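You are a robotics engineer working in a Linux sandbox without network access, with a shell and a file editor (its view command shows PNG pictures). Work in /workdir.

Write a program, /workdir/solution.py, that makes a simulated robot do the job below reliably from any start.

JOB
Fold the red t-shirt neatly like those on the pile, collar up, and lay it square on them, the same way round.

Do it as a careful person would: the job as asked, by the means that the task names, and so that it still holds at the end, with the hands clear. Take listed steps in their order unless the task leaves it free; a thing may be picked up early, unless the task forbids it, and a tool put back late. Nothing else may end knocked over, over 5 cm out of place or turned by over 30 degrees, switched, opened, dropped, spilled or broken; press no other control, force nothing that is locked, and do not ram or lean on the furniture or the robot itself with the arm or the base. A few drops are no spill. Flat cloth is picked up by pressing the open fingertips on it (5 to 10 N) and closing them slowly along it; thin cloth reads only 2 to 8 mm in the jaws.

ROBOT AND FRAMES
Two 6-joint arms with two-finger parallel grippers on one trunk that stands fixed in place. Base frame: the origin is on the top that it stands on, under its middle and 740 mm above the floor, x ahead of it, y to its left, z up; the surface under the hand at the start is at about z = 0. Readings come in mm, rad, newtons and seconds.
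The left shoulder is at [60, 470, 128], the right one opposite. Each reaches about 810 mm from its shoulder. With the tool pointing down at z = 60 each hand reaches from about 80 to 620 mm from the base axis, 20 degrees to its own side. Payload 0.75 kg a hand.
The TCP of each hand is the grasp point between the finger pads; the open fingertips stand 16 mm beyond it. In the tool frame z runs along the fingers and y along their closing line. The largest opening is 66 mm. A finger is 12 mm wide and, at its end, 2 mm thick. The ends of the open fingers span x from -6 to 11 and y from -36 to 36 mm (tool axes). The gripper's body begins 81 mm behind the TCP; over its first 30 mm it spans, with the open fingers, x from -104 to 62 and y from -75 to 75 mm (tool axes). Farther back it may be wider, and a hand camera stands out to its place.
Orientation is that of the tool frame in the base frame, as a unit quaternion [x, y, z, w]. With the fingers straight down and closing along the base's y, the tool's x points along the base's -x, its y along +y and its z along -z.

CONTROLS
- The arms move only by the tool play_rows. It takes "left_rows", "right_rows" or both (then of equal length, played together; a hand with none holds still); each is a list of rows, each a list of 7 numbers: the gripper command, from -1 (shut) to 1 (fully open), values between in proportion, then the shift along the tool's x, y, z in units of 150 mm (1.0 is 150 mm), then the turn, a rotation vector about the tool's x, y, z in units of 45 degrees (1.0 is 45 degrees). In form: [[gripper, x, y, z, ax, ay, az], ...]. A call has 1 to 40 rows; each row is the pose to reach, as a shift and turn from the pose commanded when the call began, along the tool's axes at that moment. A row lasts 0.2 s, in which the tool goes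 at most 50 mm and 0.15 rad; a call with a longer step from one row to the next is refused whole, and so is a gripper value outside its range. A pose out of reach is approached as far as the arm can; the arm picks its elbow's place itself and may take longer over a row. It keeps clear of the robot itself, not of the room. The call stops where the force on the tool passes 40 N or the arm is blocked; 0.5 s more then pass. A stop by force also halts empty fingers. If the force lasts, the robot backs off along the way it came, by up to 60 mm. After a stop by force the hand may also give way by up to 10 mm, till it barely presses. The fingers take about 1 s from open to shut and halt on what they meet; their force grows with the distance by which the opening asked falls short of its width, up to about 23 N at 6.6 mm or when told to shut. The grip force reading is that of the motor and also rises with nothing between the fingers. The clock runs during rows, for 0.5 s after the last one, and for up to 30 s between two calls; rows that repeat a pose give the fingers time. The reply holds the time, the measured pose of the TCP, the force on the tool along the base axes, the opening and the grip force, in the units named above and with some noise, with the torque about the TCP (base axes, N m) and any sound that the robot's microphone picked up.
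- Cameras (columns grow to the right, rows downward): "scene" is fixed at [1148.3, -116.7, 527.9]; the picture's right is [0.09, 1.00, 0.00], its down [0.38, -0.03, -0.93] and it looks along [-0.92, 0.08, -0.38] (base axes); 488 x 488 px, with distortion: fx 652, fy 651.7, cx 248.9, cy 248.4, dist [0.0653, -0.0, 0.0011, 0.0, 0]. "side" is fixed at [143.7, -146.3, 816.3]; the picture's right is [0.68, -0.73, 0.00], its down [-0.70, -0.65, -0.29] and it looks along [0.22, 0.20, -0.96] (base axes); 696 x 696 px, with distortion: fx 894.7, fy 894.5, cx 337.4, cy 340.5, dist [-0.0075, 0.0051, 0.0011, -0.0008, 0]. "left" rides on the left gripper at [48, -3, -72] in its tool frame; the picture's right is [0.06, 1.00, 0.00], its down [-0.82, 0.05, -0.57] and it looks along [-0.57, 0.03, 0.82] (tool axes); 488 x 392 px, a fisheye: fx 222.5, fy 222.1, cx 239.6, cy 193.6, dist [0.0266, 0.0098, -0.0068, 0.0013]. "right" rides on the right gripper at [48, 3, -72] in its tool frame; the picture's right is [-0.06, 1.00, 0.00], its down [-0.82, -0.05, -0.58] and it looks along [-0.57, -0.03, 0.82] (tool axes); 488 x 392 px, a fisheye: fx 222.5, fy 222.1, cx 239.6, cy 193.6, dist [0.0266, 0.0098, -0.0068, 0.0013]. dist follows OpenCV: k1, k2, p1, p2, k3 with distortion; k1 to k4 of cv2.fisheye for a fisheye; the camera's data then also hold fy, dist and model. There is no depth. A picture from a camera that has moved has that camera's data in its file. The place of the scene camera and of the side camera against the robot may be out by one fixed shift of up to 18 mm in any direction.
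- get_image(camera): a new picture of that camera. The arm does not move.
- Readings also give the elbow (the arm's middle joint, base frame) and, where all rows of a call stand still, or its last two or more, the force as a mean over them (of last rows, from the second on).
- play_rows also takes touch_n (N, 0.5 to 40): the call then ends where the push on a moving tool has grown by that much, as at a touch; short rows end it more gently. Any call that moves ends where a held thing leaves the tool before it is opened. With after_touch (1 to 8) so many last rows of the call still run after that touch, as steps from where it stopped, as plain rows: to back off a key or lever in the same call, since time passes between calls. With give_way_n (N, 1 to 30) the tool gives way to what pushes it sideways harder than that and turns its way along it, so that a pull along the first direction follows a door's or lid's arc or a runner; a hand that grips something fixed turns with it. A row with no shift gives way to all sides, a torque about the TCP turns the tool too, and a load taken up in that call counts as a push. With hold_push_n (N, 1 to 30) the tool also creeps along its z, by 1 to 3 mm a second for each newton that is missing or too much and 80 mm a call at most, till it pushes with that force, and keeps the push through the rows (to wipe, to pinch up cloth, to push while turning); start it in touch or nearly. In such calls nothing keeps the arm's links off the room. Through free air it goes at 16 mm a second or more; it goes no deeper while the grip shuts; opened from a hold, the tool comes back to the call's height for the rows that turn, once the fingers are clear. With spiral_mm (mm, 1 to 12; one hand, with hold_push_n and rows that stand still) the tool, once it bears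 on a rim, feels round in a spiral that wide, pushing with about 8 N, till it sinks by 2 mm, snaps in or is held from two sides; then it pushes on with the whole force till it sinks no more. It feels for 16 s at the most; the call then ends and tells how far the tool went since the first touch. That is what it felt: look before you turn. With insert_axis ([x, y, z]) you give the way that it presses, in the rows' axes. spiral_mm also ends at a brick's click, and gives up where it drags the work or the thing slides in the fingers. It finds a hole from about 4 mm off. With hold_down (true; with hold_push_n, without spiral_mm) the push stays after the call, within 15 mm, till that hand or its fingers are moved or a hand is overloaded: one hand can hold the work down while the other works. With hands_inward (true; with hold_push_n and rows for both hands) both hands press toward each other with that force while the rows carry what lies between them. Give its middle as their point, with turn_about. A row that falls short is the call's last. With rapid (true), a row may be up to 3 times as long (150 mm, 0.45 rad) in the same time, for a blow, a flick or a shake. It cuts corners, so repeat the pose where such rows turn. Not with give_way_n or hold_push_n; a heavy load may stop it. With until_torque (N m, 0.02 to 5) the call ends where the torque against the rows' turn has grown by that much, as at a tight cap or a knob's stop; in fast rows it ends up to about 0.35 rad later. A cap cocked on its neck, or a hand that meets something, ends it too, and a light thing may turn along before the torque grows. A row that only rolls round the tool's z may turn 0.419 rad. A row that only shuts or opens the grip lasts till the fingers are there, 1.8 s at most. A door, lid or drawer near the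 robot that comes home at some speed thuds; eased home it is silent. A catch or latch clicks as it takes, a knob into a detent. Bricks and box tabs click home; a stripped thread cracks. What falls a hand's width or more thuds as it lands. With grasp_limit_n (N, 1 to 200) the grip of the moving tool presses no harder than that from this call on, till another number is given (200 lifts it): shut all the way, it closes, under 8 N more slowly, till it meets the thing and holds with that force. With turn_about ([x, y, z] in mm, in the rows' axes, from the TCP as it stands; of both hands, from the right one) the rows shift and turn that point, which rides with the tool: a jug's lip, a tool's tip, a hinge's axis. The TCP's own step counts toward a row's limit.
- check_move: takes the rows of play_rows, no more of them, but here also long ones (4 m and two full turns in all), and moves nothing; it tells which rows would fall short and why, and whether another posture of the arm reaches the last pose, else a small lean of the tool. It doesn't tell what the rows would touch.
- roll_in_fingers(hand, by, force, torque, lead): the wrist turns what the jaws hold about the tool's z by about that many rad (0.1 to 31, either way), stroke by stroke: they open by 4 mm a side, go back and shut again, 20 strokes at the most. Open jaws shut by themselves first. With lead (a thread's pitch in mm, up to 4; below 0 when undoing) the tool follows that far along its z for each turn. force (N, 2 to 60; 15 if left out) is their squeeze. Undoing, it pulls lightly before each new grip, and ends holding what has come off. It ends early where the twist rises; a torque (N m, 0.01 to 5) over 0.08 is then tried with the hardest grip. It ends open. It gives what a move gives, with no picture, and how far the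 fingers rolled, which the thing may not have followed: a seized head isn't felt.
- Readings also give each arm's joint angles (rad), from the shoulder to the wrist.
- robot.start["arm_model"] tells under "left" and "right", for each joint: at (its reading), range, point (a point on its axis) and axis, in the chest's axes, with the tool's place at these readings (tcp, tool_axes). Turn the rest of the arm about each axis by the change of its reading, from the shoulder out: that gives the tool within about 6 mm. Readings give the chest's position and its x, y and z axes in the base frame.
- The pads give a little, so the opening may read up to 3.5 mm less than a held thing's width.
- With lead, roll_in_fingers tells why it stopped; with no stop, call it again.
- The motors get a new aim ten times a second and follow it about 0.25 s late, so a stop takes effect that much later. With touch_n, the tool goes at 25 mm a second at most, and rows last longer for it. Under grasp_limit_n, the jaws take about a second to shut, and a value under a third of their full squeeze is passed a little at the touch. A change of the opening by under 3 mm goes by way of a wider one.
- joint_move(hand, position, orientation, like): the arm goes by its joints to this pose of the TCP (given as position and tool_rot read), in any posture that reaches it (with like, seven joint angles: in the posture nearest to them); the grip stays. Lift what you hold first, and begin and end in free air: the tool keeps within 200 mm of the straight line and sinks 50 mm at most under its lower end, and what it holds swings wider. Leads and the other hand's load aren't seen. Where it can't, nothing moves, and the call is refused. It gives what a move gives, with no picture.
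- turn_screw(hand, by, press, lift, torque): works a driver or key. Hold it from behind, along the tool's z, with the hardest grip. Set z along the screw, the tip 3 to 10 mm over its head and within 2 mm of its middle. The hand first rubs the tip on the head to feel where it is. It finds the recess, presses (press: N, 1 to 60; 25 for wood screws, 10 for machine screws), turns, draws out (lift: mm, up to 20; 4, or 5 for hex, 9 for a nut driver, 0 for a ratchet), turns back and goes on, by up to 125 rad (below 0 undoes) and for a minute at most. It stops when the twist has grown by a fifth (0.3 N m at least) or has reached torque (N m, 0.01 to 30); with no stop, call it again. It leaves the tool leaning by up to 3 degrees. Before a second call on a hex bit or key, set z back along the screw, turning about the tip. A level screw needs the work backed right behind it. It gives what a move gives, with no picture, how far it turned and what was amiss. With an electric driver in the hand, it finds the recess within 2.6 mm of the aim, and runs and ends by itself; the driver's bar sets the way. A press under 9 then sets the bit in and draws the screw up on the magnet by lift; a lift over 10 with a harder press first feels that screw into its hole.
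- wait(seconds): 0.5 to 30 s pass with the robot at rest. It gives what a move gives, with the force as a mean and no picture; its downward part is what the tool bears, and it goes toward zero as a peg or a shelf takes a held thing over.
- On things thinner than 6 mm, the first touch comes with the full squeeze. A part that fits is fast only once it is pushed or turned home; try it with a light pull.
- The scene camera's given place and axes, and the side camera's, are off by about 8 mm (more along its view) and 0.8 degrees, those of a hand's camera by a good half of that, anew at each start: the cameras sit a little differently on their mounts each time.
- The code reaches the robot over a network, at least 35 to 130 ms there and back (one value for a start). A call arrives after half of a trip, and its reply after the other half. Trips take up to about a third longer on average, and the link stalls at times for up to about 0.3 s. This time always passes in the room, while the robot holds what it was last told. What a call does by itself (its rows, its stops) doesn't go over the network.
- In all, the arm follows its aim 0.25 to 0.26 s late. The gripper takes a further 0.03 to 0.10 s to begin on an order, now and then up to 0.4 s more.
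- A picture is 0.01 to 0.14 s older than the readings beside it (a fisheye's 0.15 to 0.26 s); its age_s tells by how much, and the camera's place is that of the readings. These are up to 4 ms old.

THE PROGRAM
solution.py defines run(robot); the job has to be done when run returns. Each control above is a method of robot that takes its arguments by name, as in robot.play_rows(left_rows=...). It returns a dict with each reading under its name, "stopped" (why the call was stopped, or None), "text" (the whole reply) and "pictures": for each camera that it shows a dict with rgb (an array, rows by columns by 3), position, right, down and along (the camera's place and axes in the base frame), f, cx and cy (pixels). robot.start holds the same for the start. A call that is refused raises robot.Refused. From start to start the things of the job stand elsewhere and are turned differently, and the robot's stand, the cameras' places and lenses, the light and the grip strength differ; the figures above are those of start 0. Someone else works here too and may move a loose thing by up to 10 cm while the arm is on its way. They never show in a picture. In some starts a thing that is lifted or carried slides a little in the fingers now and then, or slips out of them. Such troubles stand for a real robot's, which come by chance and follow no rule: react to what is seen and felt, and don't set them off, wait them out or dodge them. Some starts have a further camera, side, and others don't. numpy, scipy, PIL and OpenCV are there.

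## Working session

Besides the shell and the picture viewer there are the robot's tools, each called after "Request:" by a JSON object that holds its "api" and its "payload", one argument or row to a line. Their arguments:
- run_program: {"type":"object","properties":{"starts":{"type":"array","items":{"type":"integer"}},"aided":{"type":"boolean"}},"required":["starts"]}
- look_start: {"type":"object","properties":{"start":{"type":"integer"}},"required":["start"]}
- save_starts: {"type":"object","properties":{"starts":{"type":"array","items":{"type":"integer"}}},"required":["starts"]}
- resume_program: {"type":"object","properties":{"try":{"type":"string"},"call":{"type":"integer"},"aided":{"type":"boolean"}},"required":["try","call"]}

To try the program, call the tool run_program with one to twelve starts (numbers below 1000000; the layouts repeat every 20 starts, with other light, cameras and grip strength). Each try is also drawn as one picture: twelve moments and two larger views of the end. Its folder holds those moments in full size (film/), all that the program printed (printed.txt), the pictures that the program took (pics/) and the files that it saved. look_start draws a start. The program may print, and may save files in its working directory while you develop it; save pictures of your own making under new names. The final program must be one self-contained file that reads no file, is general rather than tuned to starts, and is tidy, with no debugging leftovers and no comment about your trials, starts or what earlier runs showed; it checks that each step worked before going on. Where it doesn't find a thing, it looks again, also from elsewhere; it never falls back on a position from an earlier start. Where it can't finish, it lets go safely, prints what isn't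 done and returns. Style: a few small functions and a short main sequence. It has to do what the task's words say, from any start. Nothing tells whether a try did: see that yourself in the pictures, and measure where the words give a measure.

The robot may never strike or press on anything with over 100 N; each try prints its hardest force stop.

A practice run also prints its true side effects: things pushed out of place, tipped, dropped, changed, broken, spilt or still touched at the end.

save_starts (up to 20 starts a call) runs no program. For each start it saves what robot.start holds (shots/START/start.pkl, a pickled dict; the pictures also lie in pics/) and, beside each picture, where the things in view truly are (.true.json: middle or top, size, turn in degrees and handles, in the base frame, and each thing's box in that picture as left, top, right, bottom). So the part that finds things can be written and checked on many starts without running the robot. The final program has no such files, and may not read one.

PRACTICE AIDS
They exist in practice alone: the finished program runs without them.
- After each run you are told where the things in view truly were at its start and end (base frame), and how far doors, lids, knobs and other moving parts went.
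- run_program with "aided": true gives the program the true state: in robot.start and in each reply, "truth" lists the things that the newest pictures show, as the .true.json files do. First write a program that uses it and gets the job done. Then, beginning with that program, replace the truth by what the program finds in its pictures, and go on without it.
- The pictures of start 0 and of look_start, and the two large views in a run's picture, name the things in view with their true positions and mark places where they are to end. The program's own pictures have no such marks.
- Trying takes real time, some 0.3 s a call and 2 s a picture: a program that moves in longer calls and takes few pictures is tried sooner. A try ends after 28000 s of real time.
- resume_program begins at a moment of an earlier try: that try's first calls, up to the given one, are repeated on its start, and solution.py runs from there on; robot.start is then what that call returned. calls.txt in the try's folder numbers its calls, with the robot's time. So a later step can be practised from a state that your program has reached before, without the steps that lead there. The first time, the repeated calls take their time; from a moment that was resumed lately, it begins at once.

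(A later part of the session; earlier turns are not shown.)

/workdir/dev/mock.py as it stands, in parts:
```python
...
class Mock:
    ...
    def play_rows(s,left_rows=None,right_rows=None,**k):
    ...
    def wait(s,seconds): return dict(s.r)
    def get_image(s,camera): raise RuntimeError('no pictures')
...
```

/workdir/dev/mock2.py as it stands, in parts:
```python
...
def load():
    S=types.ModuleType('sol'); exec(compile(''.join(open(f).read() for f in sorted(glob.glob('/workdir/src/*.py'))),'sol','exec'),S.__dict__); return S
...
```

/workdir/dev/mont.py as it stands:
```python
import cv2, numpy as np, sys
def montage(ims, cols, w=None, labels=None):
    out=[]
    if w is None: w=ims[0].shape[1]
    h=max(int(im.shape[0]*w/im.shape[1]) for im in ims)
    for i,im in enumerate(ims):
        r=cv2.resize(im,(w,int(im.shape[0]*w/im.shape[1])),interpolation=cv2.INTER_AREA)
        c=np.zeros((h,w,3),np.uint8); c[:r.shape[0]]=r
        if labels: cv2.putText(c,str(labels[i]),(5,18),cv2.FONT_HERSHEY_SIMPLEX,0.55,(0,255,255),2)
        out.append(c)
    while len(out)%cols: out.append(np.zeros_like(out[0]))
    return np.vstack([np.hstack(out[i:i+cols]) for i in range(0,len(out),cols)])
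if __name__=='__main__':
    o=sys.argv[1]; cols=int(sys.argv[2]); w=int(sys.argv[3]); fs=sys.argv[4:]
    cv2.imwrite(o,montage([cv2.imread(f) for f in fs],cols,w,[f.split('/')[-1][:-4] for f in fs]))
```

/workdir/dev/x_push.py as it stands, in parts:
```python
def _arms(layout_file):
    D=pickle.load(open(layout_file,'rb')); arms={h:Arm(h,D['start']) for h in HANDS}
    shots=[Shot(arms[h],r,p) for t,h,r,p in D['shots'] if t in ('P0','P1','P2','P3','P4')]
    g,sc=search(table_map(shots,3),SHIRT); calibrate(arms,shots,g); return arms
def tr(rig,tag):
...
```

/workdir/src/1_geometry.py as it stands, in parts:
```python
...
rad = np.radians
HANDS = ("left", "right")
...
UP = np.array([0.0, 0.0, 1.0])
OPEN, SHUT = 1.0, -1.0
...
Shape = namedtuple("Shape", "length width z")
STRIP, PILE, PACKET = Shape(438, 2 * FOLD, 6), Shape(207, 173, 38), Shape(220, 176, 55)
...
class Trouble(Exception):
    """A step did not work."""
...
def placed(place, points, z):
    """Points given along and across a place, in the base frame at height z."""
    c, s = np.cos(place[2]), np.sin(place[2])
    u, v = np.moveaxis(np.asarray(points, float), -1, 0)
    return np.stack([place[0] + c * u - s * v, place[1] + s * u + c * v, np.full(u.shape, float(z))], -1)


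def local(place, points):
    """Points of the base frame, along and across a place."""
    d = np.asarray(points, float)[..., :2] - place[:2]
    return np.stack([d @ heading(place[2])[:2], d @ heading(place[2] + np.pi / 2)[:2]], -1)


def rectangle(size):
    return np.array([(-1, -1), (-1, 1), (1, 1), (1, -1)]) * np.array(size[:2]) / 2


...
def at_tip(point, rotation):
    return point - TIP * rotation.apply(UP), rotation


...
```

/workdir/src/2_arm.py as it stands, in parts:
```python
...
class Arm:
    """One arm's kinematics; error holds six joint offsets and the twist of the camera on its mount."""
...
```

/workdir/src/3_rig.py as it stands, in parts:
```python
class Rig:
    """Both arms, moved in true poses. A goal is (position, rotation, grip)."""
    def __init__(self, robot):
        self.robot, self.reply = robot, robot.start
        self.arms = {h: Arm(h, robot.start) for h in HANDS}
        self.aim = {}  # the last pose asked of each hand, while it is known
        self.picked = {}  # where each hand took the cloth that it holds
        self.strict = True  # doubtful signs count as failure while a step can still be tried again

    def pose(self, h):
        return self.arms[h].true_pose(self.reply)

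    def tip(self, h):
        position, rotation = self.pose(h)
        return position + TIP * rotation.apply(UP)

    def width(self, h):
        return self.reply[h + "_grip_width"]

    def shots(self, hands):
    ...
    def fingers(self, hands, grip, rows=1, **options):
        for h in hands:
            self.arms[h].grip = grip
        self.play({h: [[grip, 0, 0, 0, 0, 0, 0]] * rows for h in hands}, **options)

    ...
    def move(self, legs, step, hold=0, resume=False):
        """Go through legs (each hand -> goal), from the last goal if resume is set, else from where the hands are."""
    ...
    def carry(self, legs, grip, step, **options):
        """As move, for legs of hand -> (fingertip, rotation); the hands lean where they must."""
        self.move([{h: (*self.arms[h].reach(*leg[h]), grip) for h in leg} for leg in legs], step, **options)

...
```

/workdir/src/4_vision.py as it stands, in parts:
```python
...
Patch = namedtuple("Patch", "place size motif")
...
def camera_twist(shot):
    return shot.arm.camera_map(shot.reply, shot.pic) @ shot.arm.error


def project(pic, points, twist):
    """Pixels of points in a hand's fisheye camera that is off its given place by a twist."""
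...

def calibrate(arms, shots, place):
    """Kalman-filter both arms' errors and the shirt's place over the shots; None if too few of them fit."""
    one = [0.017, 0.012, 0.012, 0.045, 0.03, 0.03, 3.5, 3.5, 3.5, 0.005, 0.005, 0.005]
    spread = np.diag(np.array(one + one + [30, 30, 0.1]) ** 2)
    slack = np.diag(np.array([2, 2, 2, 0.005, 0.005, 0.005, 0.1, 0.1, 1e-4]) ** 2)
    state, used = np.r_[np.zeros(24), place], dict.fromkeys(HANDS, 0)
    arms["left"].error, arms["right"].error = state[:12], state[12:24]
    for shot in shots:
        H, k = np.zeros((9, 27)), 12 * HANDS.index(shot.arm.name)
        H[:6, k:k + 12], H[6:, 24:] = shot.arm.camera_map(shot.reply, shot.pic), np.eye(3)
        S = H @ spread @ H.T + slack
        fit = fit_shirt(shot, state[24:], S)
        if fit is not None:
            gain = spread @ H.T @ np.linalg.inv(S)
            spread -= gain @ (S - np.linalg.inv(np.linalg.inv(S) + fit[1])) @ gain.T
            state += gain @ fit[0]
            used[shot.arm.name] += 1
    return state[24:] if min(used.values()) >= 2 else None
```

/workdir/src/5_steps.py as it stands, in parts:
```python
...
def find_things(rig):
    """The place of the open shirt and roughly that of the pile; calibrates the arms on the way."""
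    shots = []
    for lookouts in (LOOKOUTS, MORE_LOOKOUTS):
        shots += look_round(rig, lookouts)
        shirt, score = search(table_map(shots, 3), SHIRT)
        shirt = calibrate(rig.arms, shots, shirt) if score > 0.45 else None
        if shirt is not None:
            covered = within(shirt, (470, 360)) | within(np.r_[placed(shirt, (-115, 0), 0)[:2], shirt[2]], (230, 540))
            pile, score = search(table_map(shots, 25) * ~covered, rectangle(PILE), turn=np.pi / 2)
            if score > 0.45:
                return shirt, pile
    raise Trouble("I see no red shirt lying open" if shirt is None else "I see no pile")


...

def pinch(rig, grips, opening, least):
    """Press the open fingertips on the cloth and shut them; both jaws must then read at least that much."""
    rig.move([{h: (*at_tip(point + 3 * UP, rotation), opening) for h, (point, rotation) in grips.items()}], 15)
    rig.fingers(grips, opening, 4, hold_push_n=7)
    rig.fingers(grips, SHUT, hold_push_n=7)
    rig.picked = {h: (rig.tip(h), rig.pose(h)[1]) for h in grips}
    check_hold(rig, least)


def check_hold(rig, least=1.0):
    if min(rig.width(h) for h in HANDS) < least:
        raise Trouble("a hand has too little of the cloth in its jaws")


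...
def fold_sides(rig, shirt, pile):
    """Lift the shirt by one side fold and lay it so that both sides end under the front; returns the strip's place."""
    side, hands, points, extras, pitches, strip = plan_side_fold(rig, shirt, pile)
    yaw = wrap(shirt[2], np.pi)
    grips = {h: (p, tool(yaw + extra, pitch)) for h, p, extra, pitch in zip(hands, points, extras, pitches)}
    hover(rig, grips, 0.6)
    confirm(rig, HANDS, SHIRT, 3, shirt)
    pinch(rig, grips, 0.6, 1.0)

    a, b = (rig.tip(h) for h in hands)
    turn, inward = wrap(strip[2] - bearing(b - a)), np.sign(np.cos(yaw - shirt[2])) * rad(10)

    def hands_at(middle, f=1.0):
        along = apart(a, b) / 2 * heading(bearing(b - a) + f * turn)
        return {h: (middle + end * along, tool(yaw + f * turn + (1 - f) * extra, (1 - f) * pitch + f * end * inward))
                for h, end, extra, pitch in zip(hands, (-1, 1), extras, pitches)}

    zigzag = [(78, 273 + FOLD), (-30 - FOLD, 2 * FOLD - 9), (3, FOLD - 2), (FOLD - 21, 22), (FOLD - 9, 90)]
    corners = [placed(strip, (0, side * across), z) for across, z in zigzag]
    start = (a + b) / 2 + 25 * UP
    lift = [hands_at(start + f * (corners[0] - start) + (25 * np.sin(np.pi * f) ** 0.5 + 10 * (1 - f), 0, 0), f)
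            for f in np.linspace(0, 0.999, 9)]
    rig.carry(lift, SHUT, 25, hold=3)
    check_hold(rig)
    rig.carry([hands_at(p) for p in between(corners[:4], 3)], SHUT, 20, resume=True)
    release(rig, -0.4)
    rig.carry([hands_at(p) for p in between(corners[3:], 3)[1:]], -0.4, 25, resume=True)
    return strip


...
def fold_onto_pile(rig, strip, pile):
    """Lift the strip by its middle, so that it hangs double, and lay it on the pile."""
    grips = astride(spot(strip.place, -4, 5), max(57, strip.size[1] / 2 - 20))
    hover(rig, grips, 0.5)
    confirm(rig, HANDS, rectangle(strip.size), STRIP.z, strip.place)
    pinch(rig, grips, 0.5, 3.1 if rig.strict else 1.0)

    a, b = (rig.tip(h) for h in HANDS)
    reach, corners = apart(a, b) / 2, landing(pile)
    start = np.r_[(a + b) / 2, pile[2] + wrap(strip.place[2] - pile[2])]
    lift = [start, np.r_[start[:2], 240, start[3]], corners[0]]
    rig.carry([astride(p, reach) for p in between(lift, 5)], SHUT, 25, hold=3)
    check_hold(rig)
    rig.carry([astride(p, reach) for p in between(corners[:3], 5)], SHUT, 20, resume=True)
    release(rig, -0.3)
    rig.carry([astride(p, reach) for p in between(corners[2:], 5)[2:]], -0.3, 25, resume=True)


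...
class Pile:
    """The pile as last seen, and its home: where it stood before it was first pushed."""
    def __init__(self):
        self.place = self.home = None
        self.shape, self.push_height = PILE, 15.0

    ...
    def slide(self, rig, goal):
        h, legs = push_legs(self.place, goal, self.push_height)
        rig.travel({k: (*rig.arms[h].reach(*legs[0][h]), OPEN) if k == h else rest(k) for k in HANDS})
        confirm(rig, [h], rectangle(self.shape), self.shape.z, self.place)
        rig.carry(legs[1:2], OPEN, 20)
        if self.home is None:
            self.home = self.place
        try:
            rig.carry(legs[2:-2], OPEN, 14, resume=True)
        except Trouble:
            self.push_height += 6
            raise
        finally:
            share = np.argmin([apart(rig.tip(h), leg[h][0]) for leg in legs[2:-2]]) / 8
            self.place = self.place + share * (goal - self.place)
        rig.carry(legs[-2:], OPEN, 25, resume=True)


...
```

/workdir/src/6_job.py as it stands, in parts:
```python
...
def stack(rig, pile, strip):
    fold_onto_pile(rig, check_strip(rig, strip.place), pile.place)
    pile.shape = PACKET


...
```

View /workdir/view/a.png

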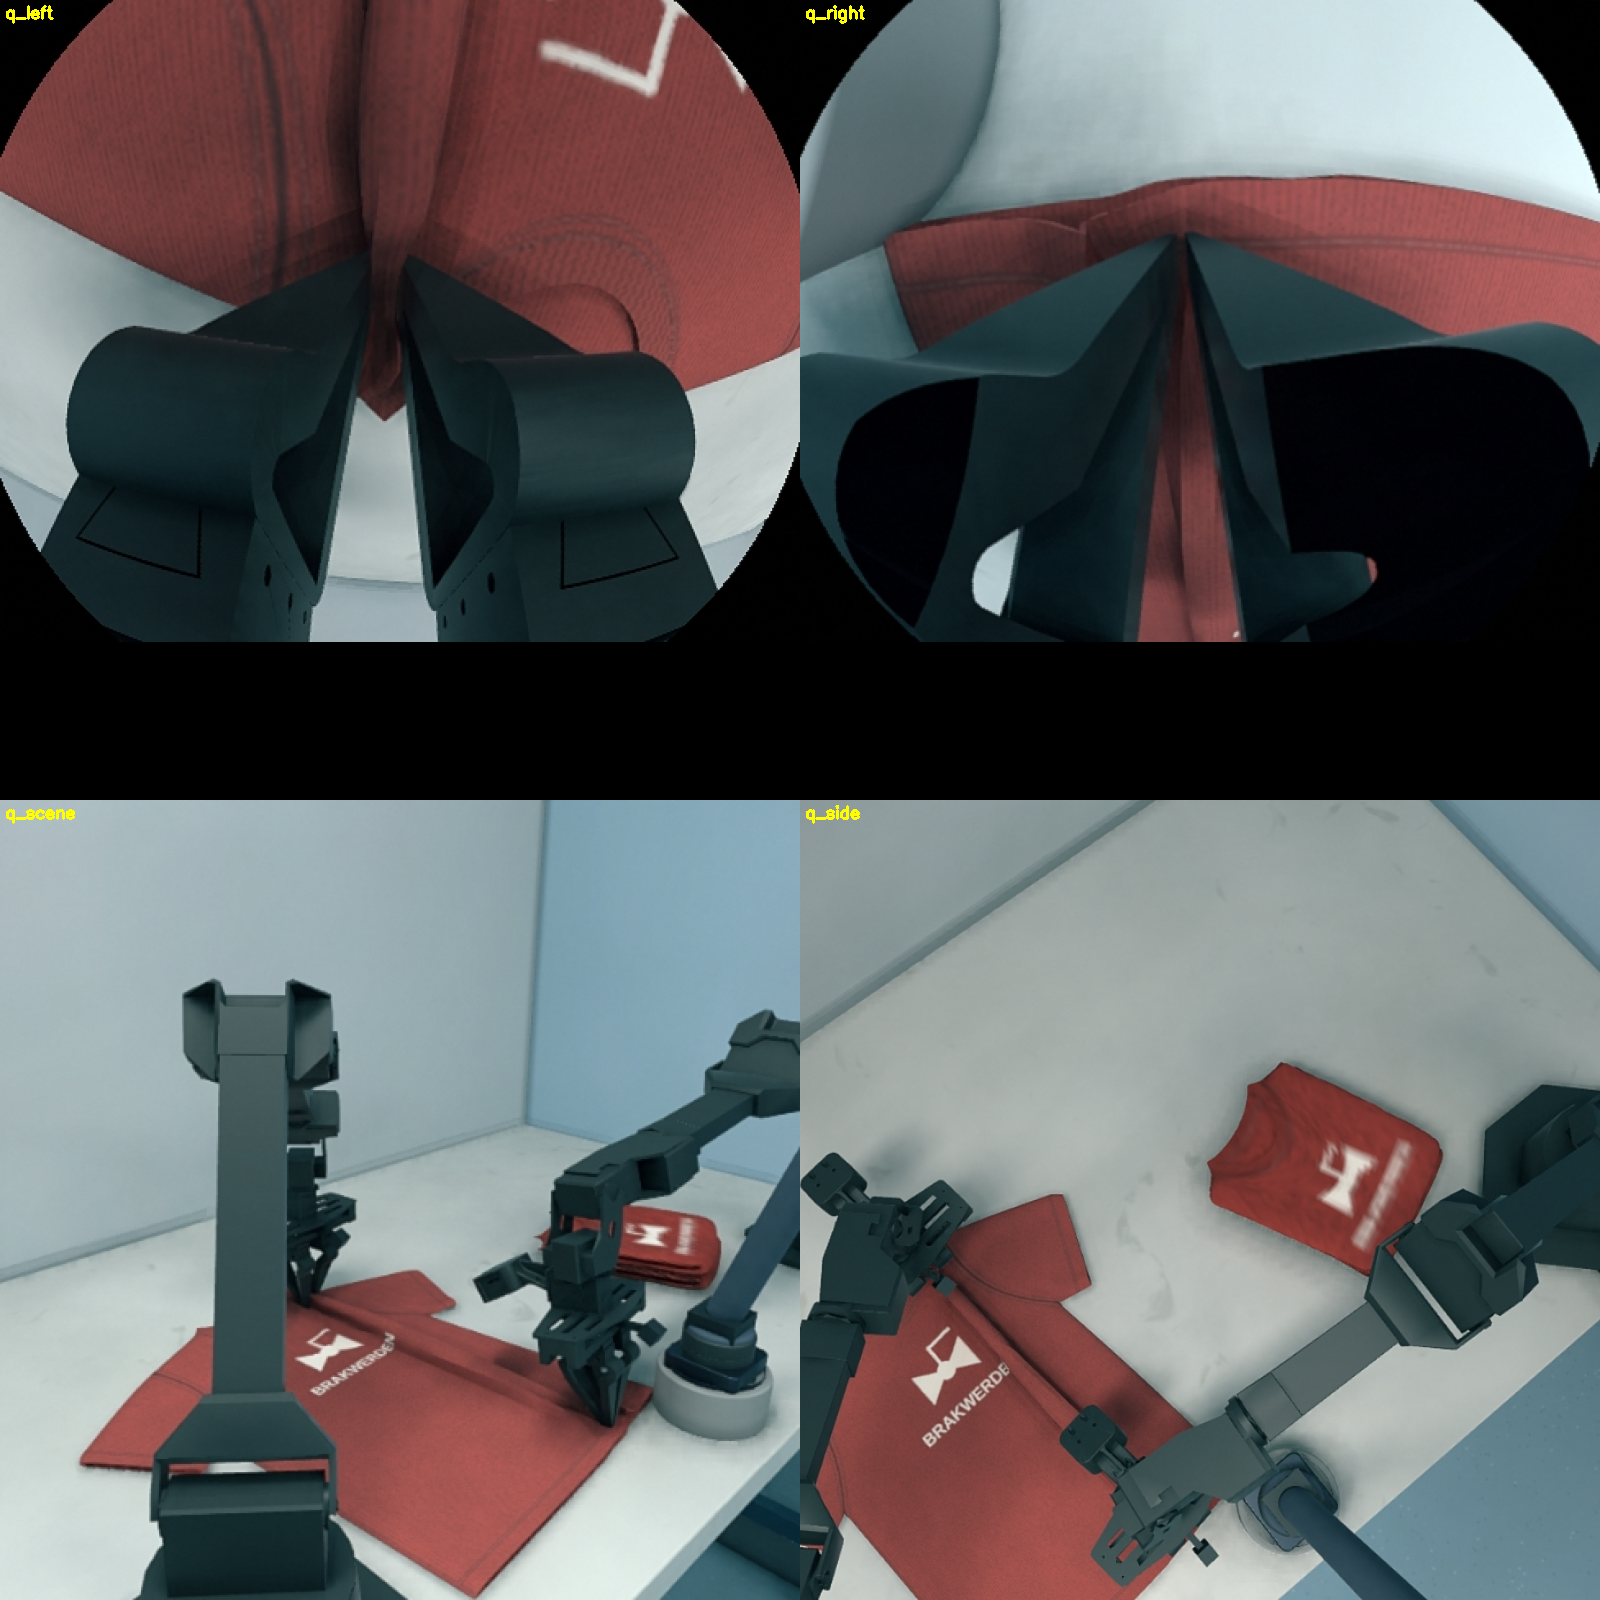

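```bash
cd /workdir && cat > solution.py <<'E'
import cv2, numpy as np
def run(robot):
    n=[0]
    def snap(r):
        n[0]+=1
        print(r['t'],r['stopped'],[(r[h+'_position'],r[h+'_force'],r[h+'_grip_width']) for h in ('left','right')])
        for c in ('side','right'):
            r=robot.get_image(camera=c); cv2.imwrite('q_%s%d.png'%(c,n[0]), r['pictures'][c]['rgb'][:,:,::-1])
    def g(v,k=1,hands=('left','right'),**o): return robot.play_rows(**{h+'_rows':[[v,0,0,0,0,0,0]]*k for h in hands},**o)
    snap(g(0.7,1,hold_push_n=7))
    snap(g(0.7,4,hold_push_n=9))
    snap(g(-1,1,hold_push_n=9))
    snap(robot.play_rows(**{h+'_rows':[[-1,0,0,-0.1*(i+1),0,0,0] for i in range(4)] for h in ('left','right')}))
E
```

```text
(no output)
```

Request:
{"api": "resume_program", "payload": {
  "try": "013_start62",
  "call": 23
}}

```text
start 62: the program ran to its end; ended at 44 s after 12 calls; force stops 0; side effects: lw tee is still touched; picture: runs/019_start62/film.png
truly, at the start (base frame, mm): red t-shirt middle [244.0, 203.0, 2.0], its own corners (two of the hem, then the upper outer ends) [[-11.0, 331.0, 2.0], [42.0, 2.0, 2.0], [397.0, -28.0, 3.0], [317.0, 470.0, 3.0]], the middle of its top edge [444.0, 235.0, 2.0], 100% lying open; folded red t-shirt middle [242.0, -248.0, 31.0], turned -66.0 degrees; folded red t-shirt middle [244.0, -258.0, 10.0], turned -69.0 degrees
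truly, at the end (base frame, mm): red t-shirt middle [246.0, 187.0, 10.0], its own corners (two of the hem, then the upper outer ends) [[-12.0, 280.0, 4.0], [44.0, 26.0, 8.0], [408.0, 6.0, 1.0], [311.0, 440.0, 3.0]], the middle of its top edge [441.0, 207.0, 9.0], 89% lying open; folded red t-shirt middle [242.0, -248.0, 31.0], turned -66.0 degrees; folded red t-shirt middle [244.0, -258.0, 10.0], turned -69.0 degrees
34.9 None [([416.6, 145.7, 17.9], [3.2, -4.3, 10.0], 55.1), ([61.2, 83.9, 18.0], [0.0, -2.4, 7.4], 55.6)]
36.5 None [([416.7, 145.5, 17.9], [1.2, -2.4, 11.1], 55.1), ([61.2, 84.3, 17.9], [0.9, 7.0, 14.3], 55.9)]
42.4 None [([417.7, 146.9, 17.7], [1.7, -0.8, 11.4], 5.5), ([61.2, 83.0, 16.9], [1.2, 4.2, 11.4], 4.5)]
44.0 None [([412.3, 151.7, 53.9], [0.5, -0.1, -3.9], 5.3), ([72.9, 83.1, 64.7], [-1.5, -12.3, -2.0], 4.2)]
```

```bash
cd /workdir && python3 dev/mont.py view/a.png 4 480 runs/019_start62/q_*.png
```

```text
(no output)
```

View /workdir/view/a.png

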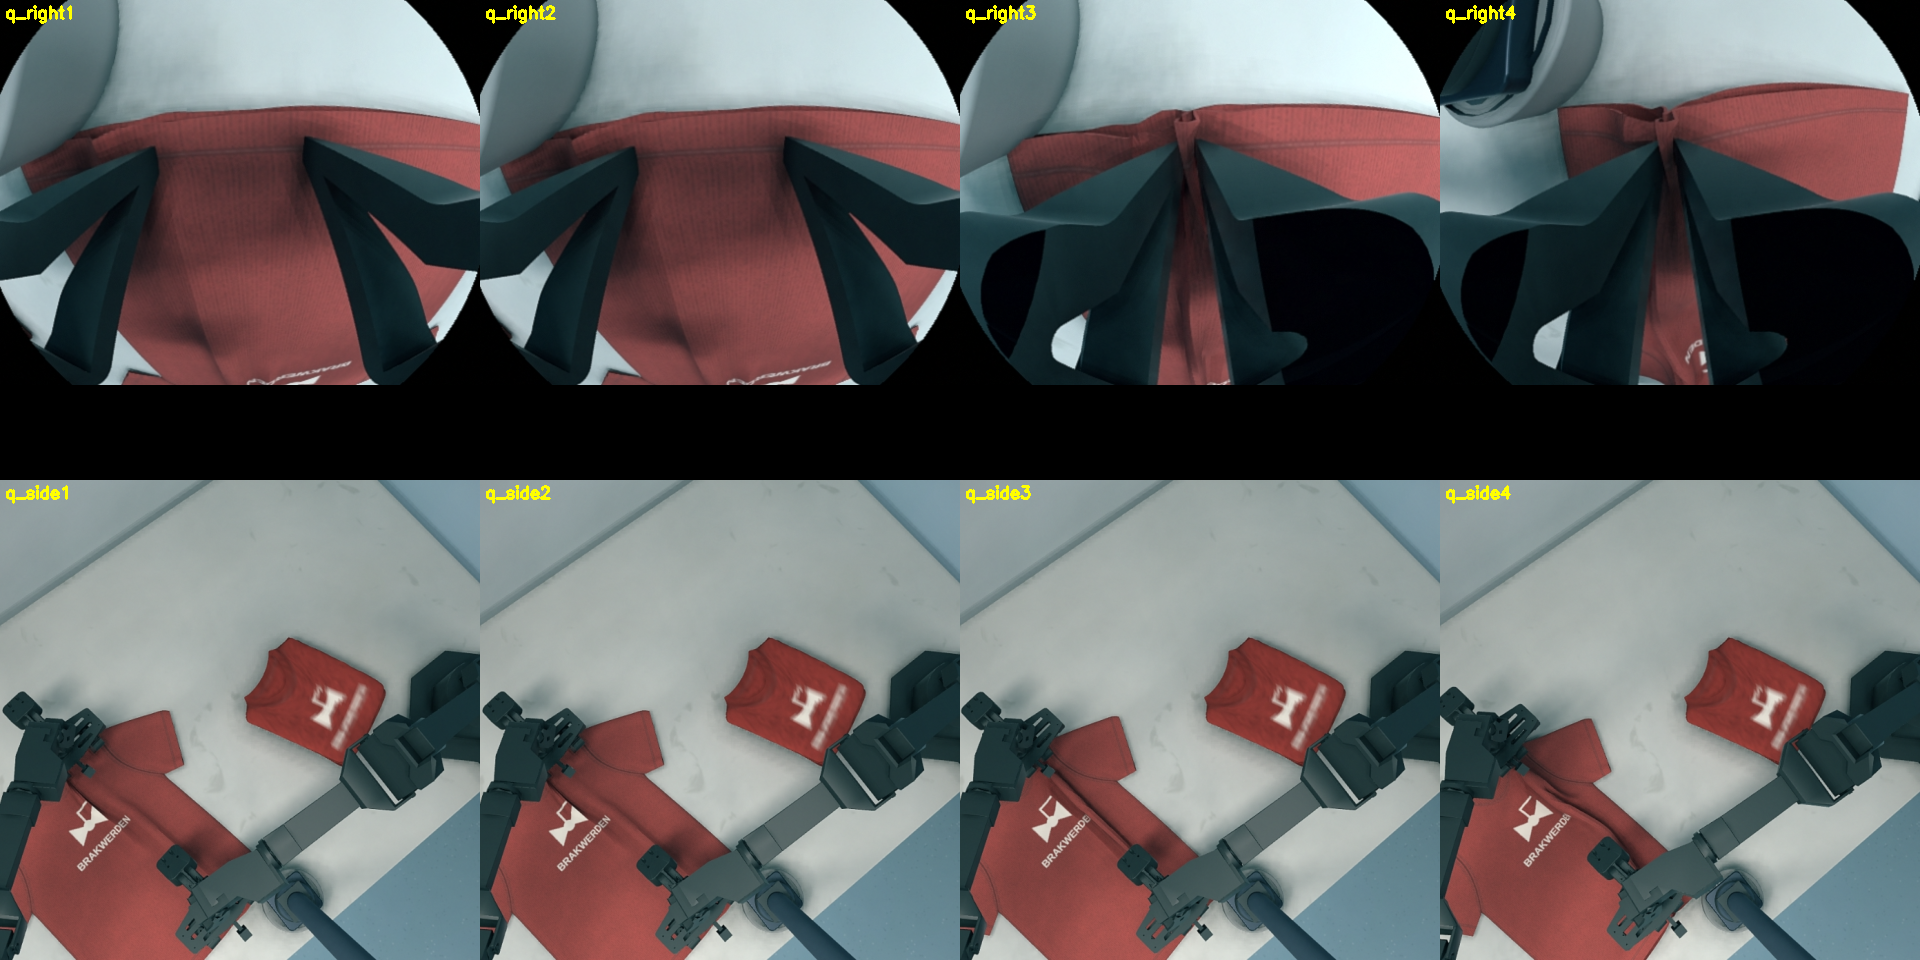

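```bash
cd /workdir && for s in 60 61 63 64 65 66 67 68 69 70 71; do echo == $s; grep -E "^t=[0-9. ]+real=[0-9]+ \| [lr] [^|]*$" runs/013_start$s/log.txt | cut -c1-100 | awk '{printf "%s\n",$0}' | grep -v -E " 1[01][0-9]\.\] F"; done
```

```text
== 60
t=62.1 real=460 | l [388. 440.  16.] F=[0. 0. 3.] w=65.7  
t=66.5 real=468 | l [438. 261.  15.] F=[-4.  4.  5.] w=65.7  
t=116.2 real=848 | l [401.  34.  14.] F=[-7.  9. -1.] w=65.8  
t=120.8 real=918 | l [417. 211.  11.] F=[ 6. -8.  3.] w=65.8  
== 61
t=67.2 real=482 | l [299. 575.  15.] F=[1. 0. 4.] w=65.8  
t=73.2 real=492 | l [425. 254.  18.] F=[-5.  3.  3.] w=65.8  
t=122.7 real=968 | l [378.  40.  15.] F=[-7. 12.  0.] w=65.3  
t=128.6 real=1067 | l [408. 379.  11.] F=[ 8. -4. -2.] w=65.3  
== 63
t=63.1 real=522 | l [349. 517.  15.] F=[ 0. -0.  2.] w=66.0  
t=67.4 real=530 | l [311. 307.  13.] F=[-4.  2.  0.] w=66.0  
t=117.6 real=945 | l [293.  83.  18.] F=[ 1. -1.  1.] w=66.1  
t=122.0 real=1037 | l [317. 294.  12.] F=[ 4. -7. -2.] w=66.1  
== 64
t=62.4 real=496 | l [426. 611.  16.] F=[1. 1. 2.] w=66.0  
t=68.5 real=508 | l [422. 277.  17.] F=[-6.  2.  3.] w=66.0  
t=115.1 real=867 | l [360.  76.  19.] F=[ 1. -2.  3.] w=65.7  
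t=121.1 real=1007 | l [440. 379.  15.] F=[ 7. -6.  5.] w=65.7  
== 65
t=67.0 real=519 | l [360. 578.  17.] F=[0. 1. 3.] w=66.0  
t=73.1 real=530 | l [246. 347.  17.] F=[4. 3. 6.] w=66.0  
t=122.0 real=937 | l [226. 123.  14.] F=[-0. -2.  3.] w=66.1  
t=127.8 real=1051 | l [260. 369.  18.] F=[-0. -7. 12.] w=66.0  
== 66
t=65.0 real=506 | l [364. 670.  17.] F=[1. 1. 3.] w=65.8  
t=71.0 real=517 | l [270. 351.  17.] F=[ 4.  0. -1.] w=65.8  
t=119.5 real=874 | l [243. 136.  19.] F=[ 1. -1.  2.] w=65.7  
t=125.8 real=1005 | l [297. 430.  19.] F=[-3.  1.  0.] w=65.7 stopped in row 27 (left hand): the for
t=138.2 real=1021 | l [483. 471.  24.] F=[ 1. -0.  3.] w=65.7  
t=140.9 real=1044 | l [444. 517.  18.] F=[10. -2.  3.] w=65.8  
== 67
t=68.0 real=572 | l [367. 563.  14.] F=[ 0. -1.  1.] w=65.8  
t=74.2 real=584 | l [328. 294.  17.] F=[-5.  4.  4.] w=66.1  
t=119.9 real=1083 | l [288.  78.  19.] F=[ 0. -1.  3.] w=65.6  
t=125.9 real=1129 | l [341. 331.  19.] F=[ 2. -8. 12.] w=66.1  
== 68
t=62.5 real=501 | l [291. 425.  16.] F=[1. 1. 4.] w=66.0  
t=65.4 real=505 | l [304. 350.  12.] F=[-4.  1. -1.] w=66.0  
t=117.9 real=918 | l [265. 127.  18.] F=[-0. -2.  2.] w=65.9  
t=120.8 real=960 | l [305. 202.   9.] F=[ 6. -8. -4.] w=65.9  
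== 69
t=60.5 real=502 | l [391. 515.  18.] F=[0. 1. 3.] w=65.9  
t=64.9 real=509 | l [323. 314.  16.] F=[4. 1. 3.] w=65.9  
t=111.7 real=832 | l [253.  95.  20.] F=[-1. -1.  2.] w=66.3  
t=116.1 real=906 | l [326. 290.  17.] F=[-1. -5.  8.] w=66.3  
t=127.6 real=937 | l [527. 357.  18.] F=[-2.  0.  2.] w=66.3  
t=130.4 real=981 | l [452. 348.   9.] F=[11. -2.  0.] w=66.3  
== 70
t=67.2 real=539 | l [372. 577.  15.] F=[2. 2. 2.] w=66.2  
t=73.3 real=550 | l [390. 284.  18.] F=[-3.  4.  6.] w=66.2  
t=121.0 real=1010 | l [343.  69.  17.] F=[ 1. -2.  3.] w=65.6  
t=127.1 real=1099 | l [400. 353.  13.] F=[ 7. -5.  2.] w=65.6  
== 71
t=68.6 real=543 | l [347. 510.  16.] F=[-0.  0.  2.] w=66.1  
t=73.0 real=550 | l [308. 320.  13.] F=[ 0.  1. -1.] w=66.1  
t=124.2 real=1043 | l [271. 103.  18.] F=[ 1. -1.  2.] w=65.8  
t=128.6 real=1096 | l [319. 287.  11.] F=[ 4. -6. -2.] w=65.8  
```

```bash
cd /workdir && python3 - <<'E'
import re
def sub(f,a,b):
    s=open(f).read(); assert s.count(a)==1,(f,a,s.count(a)); open(f,'w').write(s.replace(a,b))
f='src/5_steps.py'
sub(f,'''def pinch(rig, grips, opening, least):
    """Press the open fingertips on the cloth and shut them; both jaws must then read at least that much."""
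    rig.move([{h: (*at_tip(point + 3 * UP, rotation), opening) for h, (point, rotation) in grips.items()}], 15)
    rig.fingers(grips, opening, 4, hold_push_n=7)
    rig.fingers(grips, SHUT, hold_push_n=7)
    rig.picked = {h: (rig.tip(h), rig.pose(h)[1]) for h in grips}
    check_hold(rig, least)


def check_hold(rig, least=1.0):
    if min(rig.width(h) for h in HANDS) < least:
        raise Trouble("a hand has too little of the cloth in its jaws")
''','''def pinch(rig, grips, opening, enough):
    """Press the open fingertips on the cloth and shut them; too thin a catch is spread out and taken again."""
    rig.move([{h: (*at_tip(point + 3 * UP, rotation), opening) for h, (point, rotation) in grips.items()}], 15)
    for wider, push in ((0, 7), (0.1, 9), (0.2, 10)):
        rig.fingers(HANDS, opening + wider, 4, hold_push_n=push)
        rig.fingers(HANDS, SHUT, hold_push_n=push)
        rig.picked = {h: (rig.tip(h), rig.pose(h)[1]) for h in HANDS}
        if rig.thinnest() >= enough:
            break
    check_hold(rig)


def check_hold(rig):
    if rig.thinnest() < 1:
        raise Trouble("a hand has no cloth in its jaws")
''')
sub(f,'pinch(rig, grips, 0.6, 1.0)','pinch(rig, grips, 0.6, 2.6)')
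sub(f,'pinch(rig, grips, 0.5, 3.1 if rig.strict else 1.0)','pinch(rig, grips, 0.5, 3.1)')
sub(f,'self.shape, self.push_height = PILE, 15.0','self.shape, self.push_height = PILE, 11.5')
sub(f,'rig.carry(legs[2:-2], OPEN, 14, resume=True)','rig.carry(legs[2:-2], OPEN, 22, resume=True)')
sub(f,'''    """The place of the open shirt and roughly that of the pile; calibrates the arms on the way."""''','''    """The place of the open shirt and roughly that of the pile; calibrates the arms while the shirt is untouched."""''')
sub(f,'shirt = calibrate(rig.arms, shots, shirt) if score > 0.45 else None','shirt = calibrate(rig.arms, shots, shirt, rig.picked is None) if score > 0.45 else None')
f='src/3_rig.py'
sub(f,'''    def width(self, h):
        return self.reply[h + "_grip_width"]
''','''    def thinnest(self):
        return min(self.reply[h + "_grip_width"] for h in HANDS)
''')
sub(f,'''        self.picked = {}  # where each hand took the cloth that it holds
''','''        self.picked = None  # where each hand took the cloth that it holds; None before the first pinch
''')
f='src/4_vision.py'
sub(f,'''def calibrate(arms, shots, place):
    """Kalman-filter both arms' errors and the shirt's place over the shots; None if too few of them fit."""
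    one = [0.017, 0.012, 0.012, 0.045, 0.03, 0.03, 3.5, 3.5, 3.5, 0.005, 0.005, 0.005]
    spread = np.diag(np.array(one + one + [30, 30, 0.1]) ** 2)
    slack = np.diag(np.array([2, 2, 2, 0.005, 0.005, 0.005, 0.1, 0.1, 1e-4]) ** 2)
    state, used = np.r_[np.zeros(24), place], dict.fromkeys(HANDS, 0)
''','''def calibrate(arms, shots, place, flat):
    """Kalman-filter the shirt's place and, if it is sure to lie flat, the arms' errors; None if too few shots fit."""
    one = flat * np.array([0.017, 0.012, 0.012, 0.045, 0.03, 0.03, 3.5, 3.5, 3.5, 0.005, 0.005, 0.005])
    spread = np.diag(np.r_[one, one, 30, 30, 0.1] ** 2)
    slack = np.diag(np.array([2, 2, 2, 0.005, 0.005, 0.005, 0.1, 0.1, 1e-4]) ** 2)
    state, used = np.r_[arms["left"].error, arms["right"].error, place], dict.fromkeys(HANDS, 0)
''')
sub(f,'''    return state[24:] if min(used.values()) >= 2 else None''','''    return state[24:] if min(used.values()) >= 2 or not flat else None''')
E
sed -i 's/calibrate(arms,shots,g)/calibrate(arms,shots,g,True)/' dev/t_see.py dev/x_push.py
cat > dev/hooks.py <<'E'


# ---- DEV HOOKS
import time, pickle
np.set_printoptions(suppress=True, linewidth=200)
_T0 = time.time(); _N = [0]; _CALLS = [0]
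def log(*a):
    with open('log.txt', 'a') as f: print(*a, file=f)
def _truth(rig, tag):
    T = rig.reply.get('truth') or []
    f = sorted([t for t in T if t['name'].startswith('folded')], key=lambda t: t['centre'][2]); s = [t for t in T if t['name'] == 'red t-shirt']
    if len(f) == 2 and s:
        pl = np.r_[f[1]['centre'][:2], rad(f[1]['yaw'] - 90)]; s = s[0]
        log('TRUE', tag, 'upper', f[1]['centre'][:2], f[1]['yaw'] - 90, 'lower', local(pl, f[0]['centre']).round(), 'packet', local(pl, s['centre']).round(), 'top', s['top_z'], 'neck', local(pl, s['neck']).round(), 'corners', local(pl, s['corners']).round().astype(int).tolist(), s['lies_open'])
_play = Rig.play
def _p(self, rows, **k):
    try: _CALLS[0] += 1; _play(self, rows, **k)
    finally:
        r = self.reply; o = '#%d t=%.1f real=%.0f' % (_CALLS[0], r['t'], time.time()-_T0)
        for h in rows: o += ' | %s %s F=%s w=%.1f' % (h[0], self.tip(h).round(0), np.round(r[h+'_force']), r[h+'_grip_width'])
        log(o, r['stopped'] or '', [k+': '+str(v) for k, v in r.items() if 'reach' in k] or '')
Rig.play = _p
_shots = Rig.shots
def _s(self, hands):
    _CALLS[0] += len(hands); return _shots(self, hands)
Rig.shots = _s
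_search = search
def search(seen, outline, near=(0, 0, 0), radius=np.inf, turn=np.pi):
    p, s = _search(seen, outline, near, radius, turn); log('SEARCH', len(outline), radius, p[:2], round(np.degrees(p[2])), round(s, 3)); return p, s
_look = look_down; _last = []
def look_down(*a):
    _last[:] = _look(*a); return list(_last)
_measure = measure
def measure(rig, name, shape, place, *a):
    P = _measure(rig, name, shape, place, *a); _N[0] += 1
    tag = {STRIP: 'strip', PILE: 'pile', PACKET: 'packet'}[shape]
    log('MEAS', tag, P.place[:2].round(1), np.degrees(P.place[2]).round(1), P.size.round(1), P.motif.round())
    if tag == 'packet': _truth(rig, tag)
    g = np.stack(np.meshgrid(np.arange(-260, 260.), np.arange(-170, 170.), indexing='ij'), -1)
    q = project(_last[0].pic, placed(P.place, g, shape.z), camera_twist(_last[0])).astype(np.float32)
    im = cv2.remap(_last[0].pic['rgb'][:, :, ::-1].copy(), q, None, cv2.INTER_CUBIC)
    cv2.rectangle(im, (int(170-P.size[1]/2), int(260-P.size[0]/2)), (int(170+P.size[1]/2), int(260+P.size[0]/2)), (255, 0, 0))
    import os
    if not os.path.exists('m_%s0.png' % tag): cv2.imwrite('m_%s0.png' % tag, im)
    cv2.imwrite('m_%s.png' % tag, im)
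    return P
_stage = staging_place
def staging_place(rig, pile, strip):
    g = _stage(rig, pile, strip); log('STAGE', pile[:2].round(), round(np.degrees(pile[2])), '->', g[:2].round(), round(np.degrees(g[2]))); return g
_cal = calibrate
def calibrate(*a):
    p = _cal(*a); log('CAL', p); return p
_attempt = attempt
def attempt(step, rig, *args):
    log('STEP', step.__name__, _CALLS[0])
    enc = lambda a: ('pile', dict(a.__dict__, shape=tuple(a.shape))) if isinstance(a, Pile) else ('patch', tuple(a)) if isinstance(a, Patch) else ('raw', a)
    pickle.dump(dict(arms={h: a.__dict__ for h, a in rig.arms.items()}, args=[enc(a) for a in args], calls=_CALLS[0]), open('state_%s.pkl' % step.__name__, 'wb'))
    return _attempt(step, rig, *args)
def restore(robot, path):
    D = pickle.load(open(path, 'rb')); rig = Rig.__new__(Rig); rig.robot = robot; rig.reply = robot.start; rig.aim = {}; rig.picked = {}; rig.strict = True; rig.arms = {}
    for h, d in D['arms'].items(): rig.arms[h] = Arm.__new__(Arm); rig.arms[h].__dict__.update(d)
    if 'left_position' not in rig.reply or 'right_position' not in rig.reply: rig.reply = robot.wait(seconds=0.5)
    out = [rig]
    for kind, v in D['args']:
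        if kind == 'pile': p = Pile(); p.place, p.home, p.shape = v['place'], v['home'], Shape(*v['shape']); v = p
        out.append(Patch(*v) if kind == 'patch' else v)
    return out
E
cat > dev/probe.py <<'E'
_carry = Rig.carry
def _c(self, legs, grip, step, **o):
    if grip == OPEN and len(legs) == 1 and step == 20:
        _carry(self, legs, grip, step, **o); h = list(legs[0])[0]
        self.fingers([h], OPEN, 6, hold_push_n=3); log('PROBE', self.tip(h).round(1), np.round(self.reply[h + '_force']))
        up = {h: (legs[0][h][0] + 40 * UP, legs[0][h][1])}
        _carry(self, [up], grip, step)
    _carry(self, legs, grip, step, **o)
Rig.carry = _c
E
grep -n "width(" src/*.py; python3 dev/mock2.py 0 2 6 17 && cat src/*.py dev/hooks.py dev/probe.py > solution.py
```

```text
layout 0 calls 41 rows 447 side -1 left [-20.   0.] [20.  0.] stage [384. 153.] -17 stay
layout 2 calls 27 rows 286 side 1 left [0. 0.] [  0. -15.] stay
layout 6 calls 38 rows 444 side -1 left [0. 0.] [ 0. 10.] stage [242. 239.] -9 stay
layout 17 calls 38 rows 444 side -1 left [ 0. 10.] [ 0. 35.] stage [357. 194.] -12 stay
```

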